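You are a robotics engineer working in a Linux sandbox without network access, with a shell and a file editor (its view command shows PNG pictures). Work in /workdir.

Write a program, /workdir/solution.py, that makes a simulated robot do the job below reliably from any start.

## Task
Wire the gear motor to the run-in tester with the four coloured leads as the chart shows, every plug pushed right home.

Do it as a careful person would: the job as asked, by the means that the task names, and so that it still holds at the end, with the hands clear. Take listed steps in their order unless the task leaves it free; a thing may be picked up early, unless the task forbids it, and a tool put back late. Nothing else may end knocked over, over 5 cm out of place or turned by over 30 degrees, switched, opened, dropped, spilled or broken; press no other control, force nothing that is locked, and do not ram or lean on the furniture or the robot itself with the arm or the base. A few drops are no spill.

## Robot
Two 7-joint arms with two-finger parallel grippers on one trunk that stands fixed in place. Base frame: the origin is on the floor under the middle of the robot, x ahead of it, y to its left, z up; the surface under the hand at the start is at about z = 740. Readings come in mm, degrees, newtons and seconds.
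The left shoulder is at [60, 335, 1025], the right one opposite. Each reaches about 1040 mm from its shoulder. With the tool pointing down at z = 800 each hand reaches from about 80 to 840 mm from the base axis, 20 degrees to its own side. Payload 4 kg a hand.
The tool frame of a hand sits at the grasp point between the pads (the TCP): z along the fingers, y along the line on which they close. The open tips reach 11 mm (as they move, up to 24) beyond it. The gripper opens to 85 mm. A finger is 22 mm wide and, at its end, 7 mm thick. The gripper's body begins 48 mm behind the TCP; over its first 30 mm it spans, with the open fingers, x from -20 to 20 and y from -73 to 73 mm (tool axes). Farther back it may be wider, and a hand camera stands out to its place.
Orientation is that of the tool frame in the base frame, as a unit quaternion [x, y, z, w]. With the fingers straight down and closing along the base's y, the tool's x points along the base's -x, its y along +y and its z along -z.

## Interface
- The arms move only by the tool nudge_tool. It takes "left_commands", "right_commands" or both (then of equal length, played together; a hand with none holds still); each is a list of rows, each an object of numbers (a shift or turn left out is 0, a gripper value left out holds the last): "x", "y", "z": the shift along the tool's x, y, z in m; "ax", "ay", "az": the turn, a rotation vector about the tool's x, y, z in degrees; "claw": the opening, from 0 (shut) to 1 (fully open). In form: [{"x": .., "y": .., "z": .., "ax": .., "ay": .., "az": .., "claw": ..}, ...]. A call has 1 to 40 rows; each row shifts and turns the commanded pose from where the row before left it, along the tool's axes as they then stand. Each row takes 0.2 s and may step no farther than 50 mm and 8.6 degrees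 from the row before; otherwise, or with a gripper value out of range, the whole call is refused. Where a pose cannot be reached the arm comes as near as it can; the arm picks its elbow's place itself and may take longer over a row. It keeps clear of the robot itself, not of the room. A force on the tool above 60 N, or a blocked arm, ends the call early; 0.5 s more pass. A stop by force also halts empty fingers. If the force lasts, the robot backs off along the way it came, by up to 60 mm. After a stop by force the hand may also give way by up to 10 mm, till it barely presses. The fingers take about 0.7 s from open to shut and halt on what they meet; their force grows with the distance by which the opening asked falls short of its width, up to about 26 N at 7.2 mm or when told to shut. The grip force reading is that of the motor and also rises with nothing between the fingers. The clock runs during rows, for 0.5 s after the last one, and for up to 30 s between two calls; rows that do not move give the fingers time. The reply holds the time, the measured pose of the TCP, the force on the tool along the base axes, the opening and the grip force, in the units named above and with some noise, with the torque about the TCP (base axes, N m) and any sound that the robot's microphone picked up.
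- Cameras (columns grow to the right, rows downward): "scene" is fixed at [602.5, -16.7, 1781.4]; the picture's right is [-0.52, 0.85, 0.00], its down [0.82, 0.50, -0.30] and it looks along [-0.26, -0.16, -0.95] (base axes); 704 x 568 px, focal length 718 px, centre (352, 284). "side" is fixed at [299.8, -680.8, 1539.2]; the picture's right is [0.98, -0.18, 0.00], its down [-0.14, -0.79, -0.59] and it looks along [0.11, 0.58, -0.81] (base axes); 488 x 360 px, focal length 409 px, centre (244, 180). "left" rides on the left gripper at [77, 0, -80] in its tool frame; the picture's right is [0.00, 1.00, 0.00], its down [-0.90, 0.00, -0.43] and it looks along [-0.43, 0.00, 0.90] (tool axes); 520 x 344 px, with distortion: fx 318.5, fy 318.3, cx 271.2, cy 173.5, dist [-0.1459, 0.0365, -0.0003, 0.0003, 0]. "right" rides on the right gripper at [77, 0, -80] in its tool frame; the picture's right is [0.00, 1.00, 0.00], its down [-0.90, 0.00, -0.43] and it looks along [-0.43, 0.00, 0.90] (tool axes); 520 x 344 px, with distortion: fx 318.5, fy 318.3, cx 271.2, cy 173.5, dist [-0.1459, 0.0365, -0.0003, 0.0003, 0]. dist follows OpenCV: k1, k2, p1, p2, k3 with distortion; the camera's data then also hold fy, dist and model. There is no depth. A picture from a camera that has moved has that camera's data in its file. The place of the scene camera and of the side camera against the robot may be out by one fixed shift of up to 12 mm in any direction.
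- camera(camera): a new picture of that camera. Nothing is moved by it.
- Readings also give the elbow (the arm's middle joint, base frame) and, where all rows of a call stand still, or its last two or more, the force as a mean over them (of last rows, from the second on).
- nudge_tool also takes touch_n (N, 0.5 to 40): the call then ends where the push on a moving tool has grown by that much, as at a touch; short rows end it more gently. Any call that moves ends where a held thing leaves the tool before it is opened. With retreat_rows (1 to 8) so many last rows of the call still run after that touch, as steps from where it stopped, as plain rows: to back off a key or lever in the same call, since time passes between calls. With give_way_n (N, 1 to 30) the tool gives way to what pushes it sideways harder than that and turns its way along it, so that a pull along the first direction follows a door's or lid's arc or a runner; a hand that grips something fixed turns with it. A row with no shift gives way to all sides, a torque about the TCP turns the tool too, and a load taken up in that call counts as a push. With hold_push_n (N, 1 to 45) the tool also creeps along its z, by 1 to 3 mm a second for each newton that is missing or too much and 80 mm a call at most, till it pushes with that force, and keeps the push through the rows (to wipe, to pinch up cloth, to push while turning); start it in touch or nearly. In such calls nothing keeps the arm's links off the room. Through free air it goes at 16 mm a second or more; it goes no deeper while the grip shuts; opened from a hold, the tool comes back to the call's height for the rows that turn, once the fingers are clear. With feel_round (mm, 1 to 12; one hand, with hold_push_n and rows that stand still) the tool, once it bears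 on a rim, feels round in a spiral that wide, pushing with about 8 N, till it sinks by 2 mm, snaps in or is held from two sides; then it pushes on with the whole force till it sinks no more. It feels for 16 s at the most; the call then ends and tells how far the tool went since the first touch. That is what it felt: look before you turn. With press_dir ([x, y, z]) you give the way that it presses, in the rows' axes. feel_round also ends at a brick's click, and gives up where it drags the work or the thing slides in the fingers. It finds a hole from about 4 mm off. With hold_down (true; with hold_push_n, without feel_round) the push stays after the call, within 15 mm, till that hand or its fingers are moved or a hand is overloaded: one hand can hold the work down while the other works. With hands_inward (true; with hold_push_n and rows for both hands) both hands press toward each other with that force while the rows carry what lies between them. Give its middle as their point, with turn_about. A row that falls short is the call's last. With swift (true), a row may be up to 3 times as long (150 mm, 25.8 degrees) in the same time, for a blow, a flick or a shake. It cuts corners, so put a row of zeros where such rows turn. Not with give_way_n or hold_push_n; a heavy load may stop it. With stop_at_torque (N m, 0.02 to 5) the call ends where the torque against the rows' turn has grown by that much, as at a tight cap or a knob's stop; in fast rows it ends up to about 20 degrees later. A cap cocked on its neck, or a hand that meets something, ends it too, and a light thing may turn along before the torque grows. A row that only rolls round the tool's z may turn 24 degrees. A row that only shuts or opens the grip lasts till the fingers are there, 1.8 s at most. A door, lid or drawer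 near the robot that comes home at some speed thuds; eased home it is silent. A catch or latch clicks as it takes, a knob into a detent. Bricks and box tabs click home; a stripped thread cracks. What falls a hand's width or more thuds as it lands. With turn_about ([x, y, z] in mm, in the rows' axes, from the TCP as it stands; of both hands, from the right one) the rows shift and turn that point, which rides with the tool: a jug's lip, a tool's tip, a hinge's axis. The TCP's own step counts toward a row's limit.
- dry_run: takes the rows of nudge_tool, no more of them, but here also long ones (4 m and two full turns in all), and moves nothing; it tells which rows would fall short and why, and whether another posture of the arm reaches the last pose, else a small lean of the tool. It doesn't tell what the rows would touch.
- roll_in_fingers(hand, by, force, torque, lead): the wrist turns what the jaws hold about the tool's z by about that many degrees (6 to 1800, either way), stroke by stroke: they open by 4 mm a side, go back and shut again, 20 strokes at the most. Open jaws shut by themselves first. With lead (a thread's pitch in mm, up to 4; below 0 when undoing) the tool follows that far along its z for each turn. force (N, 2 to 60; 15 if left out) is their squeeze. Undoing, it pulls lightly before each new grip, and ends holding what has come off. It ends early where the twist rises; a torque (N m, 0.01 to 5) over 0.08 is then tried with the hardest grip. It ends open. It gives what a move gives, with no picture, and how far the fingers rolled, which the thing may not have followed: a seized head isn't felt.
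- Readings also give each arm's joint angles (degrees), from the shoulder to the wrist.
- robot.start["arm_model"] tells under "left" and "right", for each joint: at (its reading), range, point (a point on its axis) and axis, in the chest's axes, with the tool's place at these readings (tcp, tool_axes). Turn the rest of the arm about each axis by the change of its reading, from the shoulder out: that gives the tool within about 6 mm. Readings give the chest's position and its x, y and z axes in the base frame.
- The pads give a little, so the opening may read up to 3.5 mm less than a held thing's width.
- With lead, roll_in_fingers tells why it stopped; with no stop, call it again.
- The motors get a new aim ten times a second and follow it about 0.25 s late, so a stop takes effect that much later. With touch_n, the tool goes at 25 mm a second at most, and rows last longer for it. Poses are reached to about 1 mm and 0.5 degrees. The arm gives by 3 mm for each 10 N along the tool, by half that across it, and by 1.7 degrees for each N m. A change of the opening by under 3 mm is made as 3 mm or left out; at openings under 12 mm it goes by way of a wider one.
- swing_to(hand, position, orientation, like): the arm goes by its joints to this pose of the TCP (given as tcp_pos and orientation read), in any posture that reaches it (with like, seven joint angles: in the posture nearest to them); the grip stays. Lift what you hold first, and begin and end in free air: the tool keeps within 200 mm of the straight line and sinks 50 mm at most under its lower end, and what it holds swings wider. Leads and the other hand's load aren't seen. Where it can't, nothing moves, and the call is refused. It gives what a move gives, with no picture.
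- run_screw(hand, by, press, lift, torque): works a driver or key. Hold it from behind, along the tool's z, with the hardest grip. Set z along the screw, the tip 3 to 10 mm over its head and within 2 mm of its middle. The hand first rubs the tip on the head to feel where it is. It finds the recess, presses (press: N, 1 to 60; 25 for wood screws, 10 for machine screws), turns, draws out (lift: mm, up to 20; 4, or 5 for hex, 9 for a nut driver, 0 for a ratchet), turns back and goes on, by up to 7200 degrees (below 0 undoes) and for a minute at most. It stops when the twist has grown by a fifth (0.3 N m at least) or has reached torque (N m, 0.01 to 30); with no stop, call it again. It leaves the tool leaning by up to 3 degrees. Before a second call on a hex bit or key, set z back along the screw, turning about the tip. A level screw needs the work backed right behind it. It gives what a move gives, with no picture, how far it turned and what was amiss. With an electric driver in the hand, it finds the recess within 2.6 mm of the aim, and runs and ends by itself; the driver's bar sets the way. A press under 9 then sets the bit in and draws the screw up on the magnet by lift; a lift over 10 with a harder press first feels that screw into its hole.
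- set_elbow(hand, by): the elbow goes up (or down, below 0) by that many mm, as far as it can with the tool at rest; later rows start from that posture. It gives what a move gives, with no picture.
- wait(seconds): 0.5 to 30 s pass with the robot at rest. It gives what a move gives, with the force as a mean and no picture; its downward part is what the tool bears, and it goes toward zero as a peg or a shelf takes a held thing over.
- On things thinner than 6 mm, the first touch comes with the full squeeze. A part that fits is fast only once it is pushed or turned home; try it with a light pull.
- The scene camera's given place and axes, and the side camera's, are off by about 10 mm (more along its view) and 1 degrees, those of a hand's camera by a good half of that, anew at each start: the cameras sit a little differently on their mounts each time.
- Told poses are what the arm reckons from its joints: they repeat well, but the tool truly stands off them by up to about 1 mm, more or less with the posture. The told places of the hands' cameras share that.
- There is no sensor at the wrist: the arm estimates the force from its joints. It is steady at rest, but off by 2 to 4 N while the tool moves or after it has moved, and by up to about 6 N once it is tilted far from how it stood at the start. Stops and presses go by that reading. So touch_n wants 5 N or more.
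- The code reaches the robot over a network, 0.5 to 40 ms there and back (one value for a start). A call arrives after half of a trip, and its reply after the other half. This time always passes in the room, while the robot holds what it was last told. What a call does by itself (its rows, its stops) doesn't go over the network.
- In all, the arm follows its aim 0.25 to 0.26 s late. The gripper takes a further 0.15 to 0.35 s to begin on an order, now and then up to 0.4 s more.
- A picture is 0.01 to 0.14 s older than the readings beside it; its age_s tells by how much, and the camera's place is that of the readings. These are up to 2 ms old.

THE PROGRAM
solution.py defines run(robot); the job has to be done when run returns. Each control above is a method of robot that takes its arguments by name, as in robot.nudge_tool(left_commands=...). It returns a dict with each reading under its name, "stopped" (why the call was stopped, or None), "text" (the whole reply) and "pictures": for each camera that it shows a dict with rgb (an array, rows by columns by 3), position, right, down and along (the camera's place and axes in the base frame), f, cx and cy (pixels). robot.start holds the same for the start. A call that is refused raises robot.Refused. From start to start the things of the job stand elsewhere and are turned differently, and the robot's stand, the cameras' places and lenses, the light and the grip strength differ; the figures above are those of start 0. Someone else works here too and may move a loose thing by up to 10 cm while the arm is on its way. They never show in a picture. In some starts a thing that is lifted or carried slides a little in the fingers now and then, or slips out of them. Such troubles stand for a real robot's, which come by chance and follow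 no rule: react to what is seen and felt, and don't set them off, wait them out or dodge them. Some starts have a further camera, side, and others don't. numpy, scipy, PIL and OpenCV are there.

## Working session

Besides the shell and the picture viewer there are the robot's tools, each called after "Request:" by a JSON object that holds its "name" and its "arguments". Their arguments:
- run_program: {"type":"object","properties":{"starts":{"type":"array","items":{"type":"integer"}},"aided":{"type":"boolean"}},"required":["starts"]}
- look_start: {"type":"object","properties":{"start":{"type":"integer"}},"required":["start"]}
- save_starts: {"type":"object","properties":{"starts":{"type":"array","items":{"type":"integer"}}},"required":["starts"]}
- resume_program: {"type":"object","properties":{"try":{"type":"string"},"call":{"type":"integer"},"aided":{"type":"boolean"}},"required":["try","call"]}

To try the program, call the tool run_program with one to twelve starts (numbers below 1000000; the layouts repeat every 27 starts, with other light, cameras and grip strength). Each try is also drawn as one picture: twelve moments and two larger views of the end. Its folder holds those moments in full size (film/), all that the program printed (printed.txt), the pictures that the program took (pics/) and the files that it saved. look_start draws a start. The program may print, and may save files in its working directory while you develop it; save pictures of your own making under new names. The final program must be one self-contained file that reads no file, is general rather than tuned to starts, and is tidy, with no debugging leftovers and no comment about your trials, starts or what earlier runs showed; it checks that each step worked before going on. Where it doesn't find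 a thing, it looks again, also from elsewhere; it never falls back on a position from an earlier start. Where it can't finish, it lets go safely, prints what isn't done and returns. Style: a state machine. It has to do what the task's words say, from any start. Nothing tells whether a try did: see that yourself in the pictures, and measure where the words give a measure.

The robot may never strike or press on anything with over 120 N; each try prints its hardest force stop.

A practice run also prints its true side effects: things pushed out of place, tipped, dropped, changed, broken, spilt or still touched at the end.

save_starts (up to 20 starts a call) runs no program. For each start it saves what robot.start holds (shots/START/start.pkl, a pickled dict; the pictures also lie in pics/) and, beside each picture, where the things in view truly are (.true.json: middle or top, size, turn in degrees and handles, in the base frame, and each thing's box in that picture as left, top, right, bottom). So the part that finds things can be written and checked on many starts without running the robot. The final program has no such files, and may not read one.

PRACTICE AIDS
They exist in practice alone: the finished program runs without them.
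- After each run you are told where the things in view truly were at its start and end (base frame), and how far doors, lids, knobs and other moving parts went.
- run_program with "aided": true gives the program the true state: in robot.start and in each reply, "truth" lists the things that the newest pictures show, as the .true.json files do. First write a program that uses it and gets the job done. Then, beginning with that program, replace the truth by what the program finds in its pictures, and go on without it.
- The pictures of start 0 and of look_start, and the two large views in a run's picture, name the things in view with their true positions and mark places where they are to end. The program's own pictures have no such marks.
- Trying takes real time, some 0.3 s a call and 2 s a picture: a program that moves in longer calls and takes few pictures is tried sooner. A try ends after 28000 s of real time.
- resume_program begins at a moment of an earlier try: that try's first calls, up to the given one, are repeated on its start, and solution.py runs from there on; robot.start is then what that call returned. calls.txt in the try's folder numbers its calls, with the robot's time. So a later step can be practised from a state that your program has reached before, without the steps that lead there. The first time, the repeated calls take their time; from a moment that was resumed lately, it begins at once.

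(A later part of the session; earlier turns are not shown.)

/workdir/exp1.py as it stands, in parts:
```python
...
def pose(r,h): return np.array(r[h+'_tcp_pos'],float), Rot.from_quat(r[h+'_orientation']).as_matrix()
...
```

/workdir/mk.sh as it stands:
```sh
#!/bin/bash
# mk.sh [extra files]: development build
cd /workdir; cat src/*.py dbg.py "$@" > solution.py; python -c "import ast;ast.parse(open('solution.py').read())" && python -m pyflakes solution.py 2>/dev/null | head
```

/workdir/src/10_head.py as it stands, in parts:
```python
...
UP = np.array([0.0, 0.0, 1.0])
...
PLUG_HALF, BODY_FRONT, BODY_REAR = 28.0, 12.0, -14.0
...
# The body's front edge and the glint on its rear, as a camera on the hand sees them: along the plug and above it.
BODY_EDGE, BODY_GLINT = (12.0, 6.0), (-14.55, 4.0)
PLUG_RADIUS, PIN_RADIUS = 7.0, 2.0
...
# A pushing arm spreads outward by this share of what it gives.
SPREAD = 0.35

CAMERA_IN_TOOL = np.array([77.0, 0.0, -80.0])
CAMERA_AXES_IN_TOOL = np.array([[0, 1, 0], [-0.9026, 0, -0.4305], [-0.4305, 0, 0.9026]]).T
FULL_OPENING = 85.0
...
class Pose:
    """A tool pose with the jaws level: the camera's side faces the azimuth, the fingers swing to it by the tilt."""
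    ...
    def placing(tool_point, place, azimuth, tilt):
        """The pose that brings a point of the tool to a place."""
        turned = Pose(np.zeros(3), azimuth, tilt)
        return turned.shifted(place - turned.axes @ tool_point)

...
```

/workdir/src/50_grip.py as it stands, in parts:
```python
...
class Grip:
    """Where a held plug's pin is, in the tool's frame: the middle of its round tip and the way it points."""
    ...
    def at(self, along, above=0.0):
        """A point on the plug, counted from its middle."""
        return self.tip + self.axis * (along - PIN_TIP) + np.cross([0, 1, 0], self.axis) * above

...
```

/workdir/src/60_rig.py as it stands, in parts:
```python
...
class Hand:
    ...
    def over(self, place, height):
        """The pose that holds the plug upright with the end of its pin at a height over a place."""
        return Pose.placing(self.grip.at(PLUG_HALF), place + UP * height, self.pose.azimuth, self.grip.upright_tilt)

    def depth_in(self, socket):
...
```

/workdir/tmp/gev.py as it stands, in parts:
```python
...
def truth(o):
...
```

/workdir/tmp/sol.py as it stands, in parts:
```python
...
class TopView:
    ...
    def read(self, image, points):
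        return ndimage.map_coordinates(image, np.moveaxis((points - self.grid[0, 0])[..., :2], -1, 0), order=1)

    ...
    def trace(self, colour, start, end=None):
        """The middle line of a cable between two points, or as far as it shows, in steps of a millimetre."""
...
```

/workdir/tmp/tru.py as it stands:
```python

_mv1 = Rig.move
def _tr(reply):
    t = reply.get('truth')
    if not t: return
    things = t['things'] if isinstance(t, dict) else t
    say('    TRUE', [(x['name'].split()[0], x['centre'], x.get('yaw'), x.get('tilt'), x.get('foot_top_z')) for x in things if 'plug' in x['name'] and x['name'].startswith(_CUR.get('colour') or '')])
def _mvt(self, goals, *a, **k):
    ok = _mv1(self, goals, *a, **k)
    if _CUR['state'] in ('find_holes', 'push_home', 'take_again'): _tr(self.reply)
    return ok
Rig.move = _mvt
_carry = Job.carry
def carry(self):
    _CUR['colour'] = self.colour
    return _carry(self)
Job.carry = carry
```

Request:
{"name": "run_program", "arguments": {"starts": [991923,320343,182894,332964,659481,172951,969754,111629,106005,364976,878933,941383], "aided": true}}

```text
start 991923: the program ran to its end; ended at 461 s after 371 calls; force stops 0; side effects: none; picture: runs/049_start991923/film.png
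truly, at the start (base frame, mm): brown test lead middle [506.0, -44.0, 743.0]; brown test plug middle [486.0, 223.0, 747.0], turned 68.0 degrees; brown test plug middle [512.0, -311.0, 747.0], turned 79.0 degrees; black test lead middle [428.0, 139.0, 743.0]; black test plug middle [459.0, 411.0, 747.0], turned 68.0 degrees; black test plug middle [398.0, -132.0, 747.0], turned 89.0 degrees; grey test lead middle [504.0, 42.0, 744.0]; grey test plug middle [518.0, 314.0, 747.0], turned 49.0 degrees; grey test plug middle [488.0, -230.0, 747.0], turned 128.0 degrees; green test lead middle [453.0, 50.0, 743.0]; green test plug middle [477.0, 322.0, 747.0], turned 70.0 degrees; green test plug middle [429.0, -222.0, 747.0], turned 90.0 degrees
truly, at the end (base frame, mm): brown test lead middle [652.0, 81.0, 935.0]; brown test plug middle [579.0, 232.0, 822.0], turned 0.0 degrees; brown test plug middle [591.0, -68.0, 880.0], turned 90.0 degrees; black test lead middle [641.0, 31.0, 936.0]; black test plug middle [579.0, 194.0, 822.0], turned 0.0 degrees; black test plug middle [591.0, -144.0, 880.0], turned -180.0 degrees; grey test lead middle [654.0, 32.0, 944.0]; grey test plug middle [579.0, 156.0, 822.0], turned 0.0 degrees; grey test plug middle [591.0, -106.0, 880.0], turned -180.0 degrees; green test lead middle [644.0, -24.0, 947.0]; green test plug middle [579.0, 118.0, 822.0], turned 0.0 degrees; green test plug middle [591.0, -182.0, 880.0], turned -180.0 degrees
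All four leads are wired as the chart shows.
draw_out:brown take_again:brown | wired 4 t 461.4

start 320343: the program ran to its end; ended at 401 s after 339 calls; force stops 0; side effects: none; picture: runs/049_start320343/film.png
truly, at the start (base frame, mm): brown test lead middle [375.0, -88.0, 743.0]; brown test plug middle [373.0, 183.0, 747.0], turned 30.0 degrees; brown test plug middle [375.0, -360.0, 747.0], turned 117.0 degrees; black test lead middle [358.0, -172.0, 743.0]; black test plug middle [345.0, 101.0, 747.0], turned 80.0 degrees; black test plug middle [372.0, -445.0, 747.0], turned 100.0 degrees; grey test lead middle [372.0, 17.0, 745.0]; grey test plug middle [346.0, 289.0, 747.0], turned 103.0 degrees; grey test plug middle [419.0, -251.0, 747.0], turned -39.0 degrees; green test lead middle [308.0, 1.0, 743.0]; green test plug middle [294.0, 273.0, 747.0], turned 78.0 degrees; green test plug middle [322.0, -272.0, 747.0], turned 98.0 degrees
truly, at the end (base frame, mm): brown test lead middle [544.0, -9.0, 948.0]; brown test plug middle [479.0, 132.0, 822.0], turned 0.0 degrees; brown test plug middle [491.0, -168.0, 880.0], turned 180.0 degrees; black test lead middle [534.0, -67.0, 946.0]; black test plug middle [479.0, 94.0, 822.0], turned 0.0 degrees; black test plug middle [491.0, -244.0, 880.0], turned -180.0 degrees; grey test lead middle [556.0, -69.0, 942.0]; grey test plug middle [479.0, 56.0, 822.0], turned 0.0 degrees; grey test plug middle [491.0, -206.0, 880.0], turned -180.0 degrees; green test lead middle [545.0, -126.0, 947.0]; green test plug middle [479.0, 18.0, 822.0], turned 0.0 degrees; green test plug middle [491.0, -282.0, 880.0], turned 170.0 degrees
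All four leads are wired as the chart shows.
 | wired 4 t 400.7

start 182894: the program ran to its end; ended at 420 s after 359 calls; force stops 0; side effects: none; picture: runs/049_start182894/film.png
truly, at the start (base frame, mm): brown test lead middle [323.0, 17.0, 743.0]; brown test plug middle [348.0, 289.0, 747.0], turned 74.0 degrees; brown test plug middle [299.0, -255.0, 747.0], turned 90.0 degrees; black test lead middle [268.0, 0.0, 743.0]; black test plug middle [276.0, 273.0, 747.0], turned 74.0 degrees; black test plug middle [259.0, -273.0, 747.0], turned 93.0 degrees; grey test lead middle [417.0, -130.0, 743.0]; grey test plug middle [421.0, 143.0, 747.0], turned 83.0 degrees; grey test plug middle [413.0, -403.0, 747.0], turned 80.0 degrees; green test lead middle [358.0, -146.0, 743.0]; green test plug middle [363.0, 126.0, 747.0], turned 75.0 degrees; green test plug middle [374.0, -418.0, 747.0], turned 99.0 degrees; wiring chart middle [760.0, 14.0, 873.0], turned -93.0 degrees
truly, at the end (base frame, mm): brown test lead middle [553.0, -13.0, 933.0]; brown test plug middle [479.0, 132.0, 822.0], turned 0.0 degrees; brown test plug middle [491.0, -168.0, 880.0], turned -179.0 degrees; black test lead middle [541.0, -69.0, 938.0]; black test plug middle [479.0, 94.0, 822.0], turned 0.0 degrees; black test plug middle [491.0, -244.0, 880.0], turned 180.0 degrees; grey test lead middle [554.0, -68.0, 946.0]; grey test plug middle [479.0, 56.0, 822.0], turned 0.0 degrees; grey test plug middle [491.0, -206.0, 880.0], turned -179.0 degrees; green test lead middle [544.0, -124.0, 951.0]; green test plug middle [479.0, 18.0, 822.0], turned 0.0 degrees; green test plug middle [491.0, -282.0, 880.0], turned 170.0 degrees
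All four leads are wired as the chart shows.
take_again:brown | wired 4 t 419.6

start 332964: the program ran to its end; ended at 432 s after 359 calls; force stops 0; side effects: none; picture: runs/049_start332964/film.png
truly, at the start (base frame, mm): brown test lead middle [365.0, -110.0, 743.0]; brown test plug middle [377.0, 160.0, 747.0], turned -37.0 degrees; brown test plug middle [375.0, -381.0, 747.0], turned 110.0 degrees; black test lead middle [283.0, -146.0, 743.0]; black test plug middle [276.0, 127.0, 747.0], turned 87.0 degrees; black test plug middle [293.0, -419.0, 747.0], turned 97.0 degrees; grey test lead middle [365.0, 56.0, 743.0]; grey test plug middle [308.0, 321.0, 747.0], turned 76.0 degrees; grey test plug middle [404.0, -209.0, 747.0], turned 27.0 degrees; green test lead middle [298.0, -63.0, 743.0]; green test plug middle [298.0, 210.0, 747.0], turned 80.0 degrees; green test plug middle [297.0, -336.0, 747.0], turned 94.0 degrees; wiring chart middle [741.0, -103.0, 873.0], turned -72.0 degrees
truly, at the end (base frame, mm): brown test lead middle [548.0, -11.0, 941.0]; brown test plug middle [479.0, 132.0, 822.0], turned 0.0 degrees; brown test plug middle [491.0, -168.0, 880.0], turned -180.0 degrees; black test lead middle [532.0, -67.0, 949.0]; black test plug middle [479.0, 94.0, 822.0], turned 0.0 degrees; black test plug middle [491.0, -244.0, 880.0], turned 180.0 degrees; grey test lead middle [551.0, -66.0, 950.0]; grey test plug middle [479.0, 56.0, 822.0], turned 0.0 degrees; grey test plug middle [491.0, -206.0, 880.0], turned -180.0 degrees; green test lead middle [539.0, -124.0, 954.0]; green test plug middle [479.0, 18.0, 822.0], turned 0.0 degrees; green test plug middle [491.0, -282.0, 880.0], turned 174.0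 degrees
All four leads are wired as the chart shows.
take_again:brown | wired 4 t 431.6

start 659481: the program ran to its end; ended at 422 s after 362 calls; force stops 0; side effects: none; picture: runs/049_start659481/film.png
truly, at the start (base frame, mm): brown test lead middle [320.0, -94.0, 743.0]; brown test plug middle [315.0, 179.0, 747.0], turned 77.0 degrees; brown test plug middle [325.0, -367.0, 747.0], turned 96.0 degrees; black test lead middle [228.0, -48.0, 743.0]; black test plug middle [218.0, 225.0, 747.0], turned 78.0 degrees; black test plug middle [239.0, -321.0, 747.0], turned 97.0 degrees; grey test lead middle [373.0, -84.0, 743.0]; grey test plug middle [389.0, 189.0, 747.0], turned 80.0 degrees; grey test plug middle [357.0, -356.0, 747.0], turned 78.0 degrees; green test lead middle [271.0, -92.0, 743.0]; green test plug middle [254.0, 181.0, 747.0], turned 79.0 degrees; green test plug middle [288.0, -364.0, 747.0], turned 98.0 degrees; wiring chart middle [677.0, -160.0, 873.0], turned -76.0 degrees
truly, at the end (base frame, mm): brown test lead middle [505.0, -12.0, 926.0]; brown test plug middle [429.0, 132.0, 822.0], turned 5.0 degrees; brown test plug middle [441.0, -168.0, 880.0], turned -180.0 degrees; black test lead middle [492.0, -70.0, 935.0]; black test plug middle [429.0, 94.0, 822.0], turned 0.0 degrees; black test plug middle [441.0, -244.0, 880.0], turned 160.0 degrees; grey test lead middle [503.0, -57.0, 942.0]; grey test plug middle [429.0, 56.0, 822.0], turned 90.0 degrees; grey test plug middle [441.0, -206.0, 880.0], turned 170.0 degrees; green test lead middle [497.0, -127.0, 945.0]; green test plug middle [429.0, 18.0, 822.0], turned 0.0 degrees; green test plug middle [441.0, -282.0, 880.0], turned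 150.0 degrees; ear defenders middle [755.0, -525.0, 781.0], turned -110.0 degrees
All four leads are wired as the chart shows.
draw_out:grey | wired 4 t 421.8

start 172951: the program ran to its end; ended at 420 s after 351 calls; force stops 0; side effects: none; picture: runs/049_start172951/film.png
truly, at the start (base frame, mm): brown test lead middle [331.0, -198.0, 744.0]; brown test plug middle [295.0, 38.0, 747.0], turned -40.0 degrees; brown test plug middle [312.0, -465.0, 747.0], turned 53.0 degrees; black test lead middle [284.0, -106.0, 743.0]; black test plug middle [320.0, 164.0, 747.0], turned 124.0 degrees; black test plug middle [236.0, -374.0, 747.0], turned 50.0 degrees; grey test lead middle [304.0, -73.0, 743.0]; grey test plug middle [276.0, 197.0, 747.0], turned 54.0 degrees; grey test plug middle [334.0, -342.0, 747.0], turned 69.0 degrees; green test lead middle [265.0, -167.0, 744.0]; green test plug middle [258.0, 104.0, 747.0], turned 32.0 degrees; green test plug middle [274.0, -439.0, 747.0], turned 138.0 degrees; ear defenders middle [755.0, -625.0, 781.0], turned -110.0 degrees; wiring chart middle [674.0, -236.0, 873.0], turned -77.0 degrees
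truly, at the end (base frame, mm): brown test lead middle [499.0, -116.0, 939.0]; brown test plug middle [429.0, 32.0, 822.0], turned -1.0 degrees; brown test plug middle [441.0, -268.0, 880.0], turned 155.0 degrees; black test lead middle [485.0, -164.0, 945.0]; black test plug middle [429.0, -6.0, 822.0], turned 0.0 degrees; black test plug middle [441.0, -344.0, 880.0], turned -139.0 degrees; grey test lead middle [495.0, -161.0, 956.0]; grey test plug middle [429.0, -44.0, 822.0], turned 0.0 degrees; grey test plug middle [441.0, -306.0, 880.0], turned -141.0 degrees; green test lead middle [492.0, -219.0, 950.0]; green test plug middle [429.0, -82.0, 822.0], turned 1.0 degrees; green test plug middle [441.0, -382.0, 880.0], turned -150.0 degrees; wiring chart middle [674.0, -236.0, 873.0], turned -77.0 degrees
All four leads are wired as the chart shows.
 | wired 4 t 419.7

start 969754: the program ran to its end; ended at 443 s after 368 calls; force stops 0; side effects: none; picture: runs/049_start969754/film.png
truly, at the start (base frame, mm): brown test lead middle [453.0, 111.0, 743.0]; brown test plug middle [492.0, 379.0, 747.0], turned 38.0 degrees; brown test plug middle [408.0, -153.0, 747.0], turned 118.0 degrees; black test lead middle [324.0, 34.0, 743.0]; black test plug middle [318.0, 307.0, 747.0], turned 77.0 degrees; black test plug middle [330.0, -239.0, 747.0], turned 96.0 degrees; grey test lead middle [449.0, 0.0, 744.0]; grey test plug middle [442.0, 272.0, 747.0], turned 117.0 degrees; grey test plug middle [447.0, -271.0, 747.0], turned 47.0 degrees; green test lead middle [373.0, 37.0, 743.0]; green test plug middle [379.0, 310.0, 747.0], turned 74.0 degrees; green test plug middle [366.0, -236.0, 747.0], turned 94.0 degrees
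truly, at the end (base frame, mm): brown test lead middle [599.0, 90.0, 940.0]; brown test plug middle [529.0, 232.0, 822.0], turned -1.0 degrees; brown test plug middle [541.0, -68.0, 880.0], turned 180.0 degrees; black test lead middle [591.0, 31.0, 937.0]; black test plug middle [529.0, 194.0, 822.0], turned 0.0 degrees; black test plug middle [541.0, -144.0, 880.0], turned -180.0 degrees; grey test lead middle [603.0, 33.0, 946.0]; grey test plug middle [529.0, 156.0, 822.0], turned 0.0 degrees; grey test plug middle [541.0, -106.0, 880.0], turned -180.0 degrees; green test lead middle [588.0, -23.0, 955.0]; green test plug middle [529.0, 118.0, 822.0], turned 0.0 degrees; green test plug middle [541.0, -182.0, 880.0], turned -180.0 degrees
All four leads are wired as the chart shows.
take_again:black | wired 4 t 443.1

start 111629: the program ran to its end; ended at 418 s after 353 calls; force stops 0; side effects: none; picture: runs/049_start111629/film.png
truly, at the start (base frame, mm): brown test lead middle [492.0, -104.0, 743.0]; brown test plug middle [461.0, 168.0, 747.0], turned 82.0 degrees; brown test plug middle [527.0, -375.0, 747.0], turned 102.0 degrees; black test lead middle [423.0, -59.0, 743.0]; black test plug middle [376.0, 210.0, 747.0], turned 72.0 degrees; black test plug middle [469.0, -328.0, 747.0], turned 109.0 degrees; grey test lead middle [531.0, 75.0, 743.0]; grey test plug middle [551.0, 347.0, 747.0], turned 83.0 degrees; grey test plug middle [513.0, -198.0, 747.0], turned 86.0 degrees; green test lead middle [410.0, -39.0, 744.0]; green test plug middle [413.0, 231.0, 747.0], turned -175.0 degrees; green test plug middle [398.0, -310.0, 747.0], turned -5.0 degrees
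truly, at the end (base frame, mm): brown test lead middle [650.0, 38.0, 939.0]; brown test plug middle [579.0, 182.0, 822.0], turned 0.0 degrees; brown test plug middle [591.0, -118.0, 880.0], turned -180.0 degrees; black test lead middle [634.0, -18.0, 946.0]; black test plug middle [579.0, 144.0, 822.0], turned -1.0 degrees; black test plug middle [591.0, -194.0, 880.0], turned -180.0 degrees; grey test lead middle [658.0, -19.0, 939.0]; grey test plug middle [579.0, 106.0, 822.0], turned -1.0 degrees; grey test plug middle [591.0, -156.0, 880.0], turned 180.0 degrees; green test lead middle [645.0, -74.0, 948.0]; green test plug middle [579.0, 68.0, 822.0], turned 0.0 degrees; green test plug middle [591.0, -232.0, 880.0], turned -179.0 degrees
All four leads are wired as the chart shows.
take_again:brown | wired 4 t 417.7

start 106005: the program ran to its end; ended at 452 s after 370 calls; force stops 0; side effects: none; picture: runs/049_start106005/film.png
truly, at the start (base frame, mm): brown test lead middle [366.0, 41.0, 743.0]; brown test plug middle [365.0, 314.0, 747.0], turned 75.0 degrees; brown test plug middle [366.0, -232.0, 747.0], turned 95.0 degrees; black test lead middle [347.0, -135.0, 743.0]; black test plug middle [345.0, 137.0, 747.0], turned 75.0 degrees; black test plug middle [349.0, -409.0, 747.0], turned 96.0 degrees; grey test lead middle [408.0, 12.0, 745.0]; grey test plug middle [411.0, 284.0, 747.0], turned 71.0 degrees; grey test plug middle [399.0, -259.0, 747.0], turned -65.0 degrees; green test lead middle [411.0, -62.0, 743.0]; green test plug middle [434.0, 207.0, 747.0], turned 83.0 degrees; green test plug middle [380.0, -332.0, 747.0], turned 68.0 degrees; wiring chart middle [753.0, -105.0, 873.0], turned -82.0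 degrees
truly, at the end (base frame, mm): brown test lead middle [551.0, 38.0, 936.0]; brown test plug middle [479.0, 182.0, 822.0], turned 0.0 degrees; brown test plug middle [491.0, -118.0, 880.0], turned -180.0 degrees; black test lead middle [538.0, -18.0, 942.0]; black test plug middle [479.0, 144.0, 822.0], turned 1.0 degrees; black test plug middle [491.0, -194.0, 880.0], turned -180.0 degrees; grey test lead middle [552.0, -17.0, 949.0]; grey test plug middle [479.0, 106.0, 822.0], turned 0.0 degrees; grey test plug middle [491.0, -156.0, 880.0], turned -179.0 degrees; green test lead middle [539.0, -66.0, 951.0]; green test plug middle [479.0, 68.0, 822.0], turned 89.0 degrees; green test plug middle [491.0, -232.0, 880.0], turned -180.0 degrees
All four leads are wired as the chart shows.
take_again:brown draw_out:green | wired 4 t 451.9

start 364976: the program ran to its end; ended at 402 s after 340 calls; force stops 0; side effects: none; picture: runs/049_start364976/film.png
truly, at the start (base frame, mm): brown test lead middle [343.0, 16.0, 743.0]; brown test plug middle [346.0, 289.0, 747.0], turned 77.0 degrees; brown test plug middle [339.0, -257.0, 747.0], turned 94.0 degrees; black test lead middle [268.0, -1.0, 743.0]; black test plug middle [269.0, 272.0, 747.0], turned 75.0 degrees; black test plug middle [268.0, -274.0, 747.0], turned 95.0 degrees; grey test lead middle [392.0, -60.0, 743.0]; grey test plug middle [381.0, 213.0, 747.0], turned 86.0 degrees; grey test plug middle [403.0, -333.0, 747.0], turned 83.0 degrees; green test lead middle [318.0, -114.0, 743.0]; green test plug middle [333.0, 158.0, 747.0], turned 69.0 degrees; green test plug middle [303.0, -387.0, 747.0], turned 92.0 degrees; wiring chart middle [763.0, -153.0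, 873.0], turned -105.0 degrees
truly, at the end (base frame, mm): brown test lead middle [548.0, -11.0, 942.0]; brown test plug middle [479.0, 132.0, 822.0], turned -1.0 degrees; brown test plug middle [491.0, -168.0, 880.0], turned 180.0 degrees; black test lead middle [540.0, -69.0, 940.0]; black test plug middle [479.0, 94.0, 822.0], turned 0.0 degrees; black test plug middle [491.0, -244.0, 880.0], turned 180.0 degrees; grey test lead middle [551.0, -67.0, 949.0]; grey test plug middle [479.0, 56.0, 822.0], turned 0.0 degrees; grey test plug middle [491.0, -206.0, 880.0], turned -179.0 degrees; green test lead middle [536.0, -123.0, 957.0]; green test plug middle [479.0, 18.0, 822.0], turned 0.0 degrees; green test plug middle [491.0, -282.0, 880.0], turned 170.0 degrees
All four leads are wired as the chart shows.
 | wired 4 t 402.0

start 878933: the program ran to its end; ended at 400 s after 339 calls; force stops 0; side effects: none; picture: runs/049_start878933/film.png
truly, at the start (base frame, mm): brown test lead middle [404.0, -39.0, 743.0]; brown test plug middle [443.0, 231.0, 747.0], turned 53.0 degrees; brown test plug middle [366.0, -310.0, 747.0], turned -98.0 degrees; black test lead middle [331.0, -50.0, 743.0]; black test plug middle [372.0, 219.0, 747.0], turned 73.0 degrees; black test plug middle [289.0, -320.0, 747.0], turned 86.0 degrees; grey test lead middle [431.0, 37.0, 743.0]; grey test plug middle [468.0, 308.0, 747.0], turned 77.0 degrees; grey test plug middle [390.0, -234.0, 747.0], turned 76.0 degrees; green test lead middle [366.0, -176.0, 743.0]; green test plug middle [344.0, 95.0, 747.0], turned 52.0 degrees; green test plug middle [390.0, -448.0, 747.0], turned 77.0 degrees; wiring chart middle [706.0, -84.0, 873.0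], turned -89.0 degrees; marker pen middle [805.0, 345.0, 749.0], turned -65.0 degrees
truly, at the end (base frame, mm): brown test lead middle [551.0, -12.0, 935.0]; brown test plug middle [479.0, 132.0, 822.0], turned -1.0 degrees; brown test plug middle [491.0, -168.0, 880.0], turned -180.0 degrees; black test lead middle [530.0, -67.0, 949.0]; black test plug middle [479.0, 94.0, 822.0], turned 0.0 degrees; black test plug middle [491.0, -244.0, 880.0], turned -179.0 degrees; grey test lead middle [558.0, -68.0, 939.0]; grey test plug middle [479.0, 56.0, 822.0], turned 1.0 degrees; grey test plug middle [491.0, -206.0, 880.0], turned -178.0 degrees; green test lead middle [545.0, -125.0, 947.0]; green test plug middle [479.0, 18.0, 822.0], turned 0.0 degrees; green test plug middle [491.0, -282.0, 880.0], turned 170.0 degrees
All four leads are wired as the chart shows.
 | wired 4 t 399.7

start 941383: the program ran to its end; ended at 493 s after 400 calls; force stops 0; side effects: none; picture: runs/049_start941383/film.png
truly, at the start (base frame, mm): brown test lead middle [364.0, 37.0, 743.0]; brown test plug middle [381.0, 309.0, 747.0], turned 1.0 degrees; brown test plug middle [347.0, -234.0, 747.0], turned 96.0 degrees; black test lead middle [378.0, -180.0, 743.0]; black test plug middle [386.0, 91.0, 747.0], turned 88.0 degrees; black test plug middle [367.0, -453.0, 747.0], turned 98.0 degrees; grey test lead middle [400.0, -91.0, 744.0]; grey test plug middle [429.0, 180.0, 747.0], turned 29.0 degrees; grey test plug middle [357.0, -359.0, 749.0], turned 174.0 degrees; green test lead middle [375.0, -191.0, 745.0]; green test plug middle [335.0, 74.0, 747.0], turned 36.0 degrees; green test plug middle [437.0, -454.0, 747.0], turned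 123.0 degrees
truly, at the end (base frame, mm): brown test lead middle [553.0, -12.0, 931.0]; brown test plug middle [479.0, 132.0, 822.0], turned 0.0 degrees; brown test plug middle [491.0, -168.0, 880.0], turned 180.0 degrees; black test lead middle [534.0, -66.0, 946.0]; black test plug middle [479.0, 94.0, 822.0], turned 0.0 degrees; black test plug middle [491.0, -244.0, 880.0], turned 180.0 degrees; grey test lead middle [556.0, -56.0, 934.0]; grey test plug middle [479.0, 56.0, 822.0], turned 90.0 degrees; grey test plug middle [491.0, -206.0, 880.0], turned 180.0 degrees; green test lead middle [557.0, -122.0, 924.0]; green test plug middle [479.0, 18.0, 822.0], turned 0.0 degrees; green test plug middle [491.0, -282.0, 880.0], turned 170.0 degrees
All four leads are wired as the chart shows.
draw_out:green take_again:brown draw_out:grey take_again:grey | wired 4 t 492.6
```

```bash
cd /workdir && cat > tmp/t104.py <<'E'
import glob,re,sys,ast
for p in sorted(glob.glob('runs/%s*_start*/trace.txt'%sys.argv[1])):
    T=open(p).read().split('\n'); st=''; recs={}
    for i,l in enumerate(T):
        if l.startswith('STATE'):
            prev=st; st=l.split()[2]; col=l.split()[-1]
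            if st=='carry': recs={}
            if prev=='inspect':
                for h,r in recs.items():
                    if len(sys.argv)>2 or not r['snap'] or r['feel']: print(p[5:20],col,h,r)
                recs={}
        if st=='find_holes' and 'measure_grip' in l:
            h=T[i-1].split()[-1]
            v=[float(x) for x in re.findall(r'-?\d+\.?\d*', l.replace('np.float64',''))]
            tr=[x for x in T[i:i+6] if 'TRUE' in x]; t=None
            if tr:
                t=ast.literal_eval(tr[0].strip()[5:]); t=sorted(t,key=lambda x:-x[1][1]); t=t[0] if h=='l' else t[-1]
            d=[x.split()[1] for x in T[i:i+8] if 'depth_in' in x]
            recs[h]=dict(g=v,true=t and (t[1][0],t[3]),land=d[:1],feel=any('feel_round' in x for x in T[i:i+8]),snap=False,F=[])
        if st=='push_home' and l.startswith('  mv') and l.split()[1] in recs:
            r=recs[l.split()[1]]; r['snap']|='snap' in l; r['F'].append(float(re.search(r'F \[([^\]]*)\]',l).group(1).split()[-1]))
E
python3 tmp/t104.py 049; echo; python3 tmp/t104.py 04[124]
```

```text
049_start106005 brown l {'g': [11.2, -0.3, 47.9, 52.8], 'true': (478.0, 1), 'land': ['9.0'], 'feel': False, 'snap': False, 'F': [34.7, 10.5, 2.7]}
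049_start111629 brown r {'g': [11.2, -0.6, 47.4, 51.9], 'true': (589.0, 3), 'land': ['9.2'], 'feel': False, 'snap': False, 'F': [27.1, 28.2, 28.7, 6.7, 0.7]}
049_start172951 green l {'g': [8.3, 0.9, 48.3, 54.3], 'true': (430.0, 0), 'land': ['1.6'], 'feel': True, 'snap': True, 'F': [11.2, -0.4, -3.9]}
049_start172951 green r {'g': [11.5, -0.4, 44.5, 54.3], 'true': (442.0, 0), 'land': ['0.4'], 'feel': True, 'snap': True, 'F': [26.4, 3.5, -0.9]}
049_start172951 black r {'g': [11.1, -0.4, 46.7, 54.7], 'true': (441.0, 0), 'land': ['0.1'], 'feel': True, 'snap': True, 'F': [31.2, 4.0, 0.2]}
049_start172951 grey r {'g': [8.7, -0.7, 46.9, 54.7], 'true': (443.0, 1), 'land': ['0.4'], 'feel': True, 'snap': True, 'F': [28.2, 0.3, -0.5]}
049_start182894 brown r {'g': [11.3, -0.1, 47.4, 52.6], 'true': (490.0, 2), 'land': ['8.5'], 'feel': False, 'snap': False, 'F': [30.2, 33.5, 4.9, -0.2]}
049_start320343 green l {'g': [11.9, 0.7, 45.3, 54.0], 'true': (479.0, 1), 'land': ['1.2'], 'feel': True, 'snap': True, 'F': [16.8, 0.2, -0.2]}
049_start320343 brown r {'g': [7.6, -0.2, 48.7, 54.2], 'true': (492.0, 0), 'land': ['1.0'], 'feel': True, 'snap': True, 'F': [23.6, 18.1, 1.2, -1.2]}
049_start332964 brown l {'g': [10.6, 0.7, 48.3, 53.5], 'true': (478.0, 1), 'land': ['9.3'], 'feel': False, 'snap': False, 'F': [30.5, 35.0, 4.9, 0.3]}
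049_start332964 grey l {'g': [11.6, 1.2, 47.2, 54.5], 'true': (479.0, 1), 'land': ['0.9'], 'feel': True, 'snap': True, 'F': [18.5, 1.1, -0.3]}
049_start364976 grey l {'g': [13.8, 0.4, 46.3, 53.6], 'true': (479.0, 1), 'land': ['1.2'], 'feel': True, 'snap': True, 'F': [24.6, 26.2, 21.6, -1.1, -0.9]}
049_start659481 grey r {'g': [12.2, 0.5, 46.2, 54.7], 'true': (443.0, 0), 'land': ['0.7'], 'feel': True, 'snap': True, 'F': [32.5, -1.0, -0.6]}
049_start878933 grey r {'g': [8.5, -0.4, 48.3, 55.6], 'true': (492.0, 1), 'land': ['1.1'], 'feel': True, 'snap': True, 'F': [13.7, -1.4, -3.1]}
049_start941383 brown r {'g': [8.5, -0.1, 48.8, 53.1], 'true': (491.0, 1), 'land': ['6.0'], 'feel': False, 'snap': False, 'F': [33.4, 9.4, -0.2]}
049_start941383 grey l {'g': [13.6, 0.5, 46.6, 54.4], 'true': (479.0, 1), 'land': ['1.1'], 'feel': True, 'snap': True, 'F': [16.6, 1.1, -1.0]}
049_start941383 grey r {'g': [8.7, -0.3, 49.3, 57.5], 'true': (489.0, 1), 'land': ['8.4'], 'feel': False, 'snap': False, 'F': [31.2, 33.4, 5.7, -0.5]}
049_start969754 black r {'g': [11.8, -0.2, 47.1, 53.9], 'true': (541.0, 0), 'land': ['1.2'], 'feel': True, 'snap': False, 'F': [26.6, 27.8, 31.3, 4.1, -1.3]}
049_start969754 grey l {'g': [11.3, -0.4, 46.8, 54.8], 'true': (530.0, 1), 'land': ['0.2'], 'feel': True, 'snap': True, 'F': [24.3, 27.9, 22.1, -0.1, 0.5]}
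049_start969754 grey r {'g': [12.4, -0.1, 46.1, 55.1], 'true': (543.0, 1), 'land': ['0.2'], 'feel': True, 'snap': True, 'F': [17.8, 1.2, 0.5]}
049_start969754 green r {'g': [8.8, -0.2, 47.6, 53.9], 'true': (542.0, 1), 'land': ['0.7'], 'feel': True, 'snap': True, 'F': [24.2, 20.9, 4.7, 0.5]}
049_start991923 grey r {'g': [17.1, 0.3, 44.1, 48.6], 'true': (593.0, 2), 'land': ['0.3'], 'feel': True, 'snap': True, 'F': [15.3, 3.9, 0.7]}
049_start991923 brown r {'g': [11.5, -0.1, 47.4, 52.5], 'true': (589.0, 2), 'land': ['8.5'], 'feel': False, 'snap': False, 'F': [24.0, 26.6, 27.3, 4.6, 0.9]}

041_start227/tr green l {'g': [11.3, 0.3, 45.2, 55.2], 'true': None, 'land': ['0.6'], 'feel': True, 'snap': True, 'F': [13.7, 1.4, 1.5]}
041_start227/tr green r {'g': [12.8, -0.4, 43.1, 54.5], 'true': None, 'land': ['-1.4'], 'feel': True, 'snap': True, 'F': [21.2, 16.2, 0.2, -3.0]}
041_start230/tr brown r {'g': [12.7, -0.3, 42.7, 55.1], 'true': None, 'land': ['-2.8'], 'feel': True, 'snap': True, 'F': [24.9, 1.8, -1.2]}
041_start230/tr black l {'g': [10.6, 0.6, 47.1, 55.4], 'true': None, 'land': ['1.1'], 'feel': True, 'snap': True, 'F': [22.0, 1.1, 1.9]}
041_start230/tr grey r {'g': [11.9, 0.0, 48.1, 54.7], 'true': None, 'land': ['5.8'], 'feel': True, 'snap': True, 'F': [24.4, -1.4, -0.2]}
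041_start231/tr grey r {'g': [13.6, 0.6, 41.5, 56.3], 'true': None, 'land': ['-2.8'], 'feel': True, 'snap': True, 'F': [25.0, 4.4, -0.2]}
041_start232/tr brown l {'g': [10.8, 0.3, 51.8, 54.7], 'true': None, 'land': ['6.1'], 'feel': True, 'snap': True, 'F': [12.1, -0.2, -2.9]}
041_start232/tr brown r {'g': [9.5, 0.2, 49.3, 54.5], 'true': None, 'land': ['1.1'], 'feel': True, 'snap': True, 'F': [23.6, 3.5, -0.1]}
041_start232/tr grey l {'g': [12.5, -0.5, 49.3, 54.9], 'true': None, 'land': ['6.2'], 'feel': True, 'snap': False, 'F': [19.9, 22.6, 24.7, 1.0, -1.7]}
041_start235/tr grey l {'g': [10.3, 1.3, 46.9, 55.2], 'true': None, 'land': ['1.0'], 'feel': True, 'snap': True, 'F': [12.8, 1.8, -1.7]}
041_start235/tr brown r {'g': [9.3, -0.1, 48.7, 54.9], 'true': None, 'land': ['5.3'], 'feel': True, 'snap': True, 'F': [15.7, 4.6, 0.3]}
041_start235/tr green l {'g': [12.3, 1.1, 47.8, 55.0], 'true': None, 'land': ['4.9'], 'feel': True, 'snap': True, 'F': [12.3, 1.4, 1.5]}
041_start235/tr green r {'g': [9.1, -0.3, 49.2, 55.2], 'true': None, 'land': ['6.1'], 'feel': True, 'snap': True, 'F': [16.2, 4.8, 1.3]}
041_start236/tr black l {'g': [12.4, 0.0, 48.6, 54.9], 'true': None, 'land': ['6.1'], 'feel': True, 'snap': True, 'F': [13.5, 2.7, -0.4]}
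041_start236/tr black r {'g': [11.1, -0.5, 47.0, 55.3], 'true': None, 'land': ['1.4'], 'feel': True, 'snap': True, 'F': [18.2, 2.9, -0.6]}
041_start236/tr green r {'g': [13.9, 0.2, 45.8, 49.5], 'true': None, 'land': ['5.5'], 'feel': True, 'snap': False, 'F': [24.7, 28.1, 32.5, 1.5, -3.2]}
041_start236/tr grey l {'g': [16.4, -1.1, 43.6, 55.1], 'true': None, 'land': ['-2.5'], 'feel': True, 'snap': True, 'F': [16.5, -0.6, 0.1]}
041_start236/tr grey r {'g': [11.9, 0.3, 47.9, 54.9], 'true': None, 'land': ['6.0'], 'feel': True, 'snap': True, 'F': [16.2, 0.8, -1.7]}
041_start236/tr brown l {'g': [12.9, -0.2, 48.8, 54.9], 'true': None, 'land': ['6.3'], 'feel': True, 'snap': True, 'F': [11.9, -0.3, -1.1]}
041_start238/tr black l {'g': [12.8, -0.0, 49.0, 54.9], 'true': None, 'land': ['1.0'], 'feel': True, 'snap': False, 'F': [30.9, 32.7, 31.8, 1.9, -0.4]}
041_start238/tr black r {'g': [11.6, -0.7, 45.8, 55.1], 'true': None, 'land': ['5.6'], 'feel': True, 'snap': True, 'F': [15.8, 0.4, -1.0]}
041_start238/tr green l {'g': [11.3, -0.0, 48.1, 55.1], 'true': None, 'land': ['5.4'], 'feel': True, 'snap': True, 'F': [14.3, 3.7, 0.5]}
042_start241/tr brown r {'g': [10.4, -0.0, 45.7, 55.1], 'true': None, 'land': ['-0.6'], 'feel': True, 'snap': True, 'F': [17.5, 2.0, 0.8]}
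042_start241/tr black r {'g': [11.7, 0.4, 47.3, 55.2], 'true': None, 'land': ['-0.5'], 'feel': True, 'snap': True, 'F': [20.9, 1.5, -0.3]}
042_start241/tr green r {'g': [10.8, -0.1, 46.9, 55.4], 'true': None, 'land': ['-0.9'], 'feel': True, 'snap': True, 'F': [19.8, 2.4, 0.9]}
042_start241/tr grey r {'g': [7.6, -0.8, 49.1, 55.4], 'true': None, 'land': ['0.7'], 'feel': True, 'snap': False, 'F': [26.1, 26.7, 30.6, 1.7, -0.2]}
042_start242/tr green l {'g': [8.6, 0.3, 49.0, 55.4], 'true': None, 'land': ['1.4'], 'feel': True, 'snap': True, 'F': [14.2, -0.2, -0.4]}
042_start243/tr brown l {'g': [10.3, 0.6, 46.3, 55.1], 'true': None, 'land': ['-0.1'], 'feel': True, 'snap': True, 'F': [18.2, 0.0, -0.5]}
042_start243/tr grey l {'g': [11.8, 1.2, 47.4, 55.1], 'true': None, 'land': ['1.5'], 'feel': True, 'snap': True, 'F': [17.7, 2.4, -0.1]}
042_start243/tr green l {'g': [11.3, 1.2, 46.5, 55.0], 'true': None, 'land': ['0.2'], 'feel': True, 'snap': True, 'F': [18.0, 1.6, 0.4]}
042_start253/tr black r {'g': [13.4, -0.1, 48.6, 54.9], 'true': None, 'land': ['1.1'], 'feel': True, 'snap': True, 'F': [15.1, 1.0, -1.6]}
044_start391726 brown l {'g': [16.1, -0.1, 43.1, 45.0], 'true': (481.0, 1), 'land': ['-0.7'], 'feel': True, 'snap': True, 'F': [20.3, 2.4, 0.0]}
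044_start702437 black r {'g': [4.9, 0.1, 57.2, 66.5], 'true': (438.0, 3), 'land': ['3.5'], 'feel': True, 'snap': True, 'F': [17.0, 3.6, -0.5]}
044_start985548 black r {'g': [11.6, -0.4, 46.4, 54.7], 'true': (592.0, 1), 'land': ['1.1'], 'feel': True, 'snap': True, 'F': [15.7, 1.5, -0.2]}
044_start985548 brown r {'g': [11.0, -0.7, 45.7, 55.0], 'true': (592.0, 1), 'land': ['1.0'], 'feel': True, 'snap': False, 'F': [21.2, 23.8, 26.0, 2.7, -0.3]}
044_start985548 grey l {'g': [11.1, 0.7, 46.7, 55.7], 'true': (580.0, 1), 'land': ['1.6'], 'feel': True, 'snap': True, 'F': [13.9, 0.0, -0.5]}
```

```bash
cd /workdir && python3 tmp/gdata.py 30 | head -1 && cd tmp && cat > t105.py <<'E'
from gev import *
import re,collections
rows=[]
for o in D:
    if o['state']!='find_holes' or int(o['run'][:3])<33: continue
    T=open('/workdir/runs/%s/trace.txt'%o['run']).read().split('\n')
    i=next(k for k,l in enumerate(T) if l.startswith('  pic %d '%o['i']))
    if 'None' in T[i+1]: continue
    v=[float(x) for x in re.findall(r'-?\d+\.?\d*', T[i+1].replace('np.float64',''))]
    g=Grip(np.array(v[:3]),v[3]); view,t=truth(o); h=o['hand'][0]
    land=float([x for x in T[i:i+9] if 'depth_in' in x][0].split()[1]); feel=any('feel_round' in x for x in T[i:i+9])
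    j=next(k for k in range(i,len(T)) if T[k].startswith('STATE'))
    if 'push_home' not in T[j] or any(l.startswith('  pic') and l.endswith(h) for l in T[i+1:j]): continue
    e=next(k for k in range(j+1,len(T)) if T[k].startswith('STATE'))
    M=[l for l in T[j:e] if l.startswith('  mv '+h)]
    Fs=[float(re.search(r'F \[([^\]]*)\]',l).group(1).split()[-1]) for l in M]
    snap=[k for k,l in enumerate(M) if 'snap' in l]
    d=g.at(PLUG_HALF)-t.at(PLUG_HALF); n=np.cross([0,1,0],g.axis)
    rows.append((g.pitch-t.pitch,d@n,land,feel,snap[0] if snap else 9,max(Fs),int(o['run'][:3])))
R=np.array(rows,float); print(len(R))
for name,j,edges in (('lean',0,[-9,-1.5,-0.5,0.5,1.5,2.5,4,9]),('across',1,[-9,-2,-1,0,1,2,9])):
    for a,b in zip(edges,edges[1:]):
        m=(R[:,j]>=a)&(R[:,j]<b)
        if m.any(): print(name,a,b,'n',m.sum(),'feel %.2f'%R[m,3].mean(),'first-push snap %.2f'%(R[m,4]==0).mean(),'no snap %.2f'%(R[m,4]==9).mean(),'F %.1f'%np.median(R[m,5]),'land %.1f'%np.median(R[m,2]))
E
python3 t105.py
```

```text
690Traceback (most recent call last):
  File "/workdir/tmp/t105.py", line 11, in <module>
    land=float([x for x in T[i:i+9] if 'depth_in' in x][0].split()[1]); feel=any('feel_round' in x for x in T[i:i+9])
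               ~~~~~~~~~~~~~~~~~~~~~~~~~~~~~~~~~~~~~~~~^^^
IndexError: list index out of range
```

```bash
cd /workdir && python3 tmp/gdata.py 30 > /dev/null; cd tmp && sed -i "s/^    land=float/    if not [x for x in T[i:i+9] if 'depth_in' in x]: continue\n    land=float/" t105.py && python3 t105.py
```

```text
Traceback (most recent call last):
  File "/workdir/tmp/t105.py", line 20, in <module>
    rows.append((g.pitch-t.pitch,d@n,land,feel,snap[0] if snap else 9,max(Fs),int(o['run'][:3])))
                                                                      ~~~^^^^
ValueError: max() iterable argument is empty
```

```bash
cd /workdir/tmp && sed -i "s/^    snap=\[k/    if not Fs: continue\n    snap=[k/" t105.py && python3 t105.py
```

```text
225
lean -9 -1.5 n 4 feel 0.00 first-push snap 0.25 no snap 0.50 F 28.0 land 8.8
lean -1.5 -0.5 n 26 feel 0.12 first-push snap 0.81 no snap 0.12 F 20.9 land 8.8
lean -0.5 0.5 n 59 feel 0.27 first-push snap 0.90 no snap 0.03 F 20.7 land 8.5
lean 0.5 1.5 n 85 feel 0.27 first-push snap 0.96 no snap 0.01 F 20.9 land 8.5
lean 1.5 2.5 n 23 feel 0.26 first-push snap 0.96 no snap 0.04 F 19.2 land 8.5
lean 2.5 4 n 17 feel 0.18 first-push snap 1.00 no snap 0.00 F 22.1 land 7.9
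lean 4 9 n 11 feel 0.73 first-push snap 0.73 no snap 0.18 F 19.2 land 5.8
across -9 -2 n 20 feel 0.60 first-push snap 0.80 no snap 0.15 F 18.8 land 5.8
across -2 -1 n 31 feel 0.13 first-push snap 0.94 no snap 0.03 F 21.6 land 8.2
across -1 0 n 78 feel 0.14 first-push snap 0.90 no snap 0.06 F 21.0 land 8.6
across 0 1 n 69 feel 0.25 first-push snap 0.93 no snap 0.03 F 21.0 land 8.5
across 1 2 n 25 feel 0.52 first-push snap 0.92 no snap 0.00 F 20.0 land 5.7
across 2 9 n 2 feel 1.00 first-push snap 1.00 no snap 0.00 F 22.1 land -2.0
```

```bash
cd /workdir && python3 - <<'E'
def sub(p,old,new):
    s=open(p).read(); assert old in s,old; open(p,'w').write(s.replace(old,new))
sub('src/10_head.py',"(-14.55, 4.0)","(-14.7, 4.0)")
sub('src/10_head.py',"SPREAD = 0.35\n","SPREAD = 0.35\n# A plug is set in leaning away from the robot by this much, since the push tips it back.\nLEAN = 2.0\n")
sub('src/60_rig.py',"""        return Pose.placing(self.grip.at(PLUG_HALF), place + UP * height, self.pose.azimuth, self.grip.upright_tilt)
""","""        tilt = self.grip.upright_tilt + LEAN
        return Pose.placing(self.grip.at(PLUG_HALF), place + UP * height, self.pose.azimuth, tilt)
""")
E
./mk.sh tmp/tru.py && python3 -c "import solution"
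```

```text
(no output)
```

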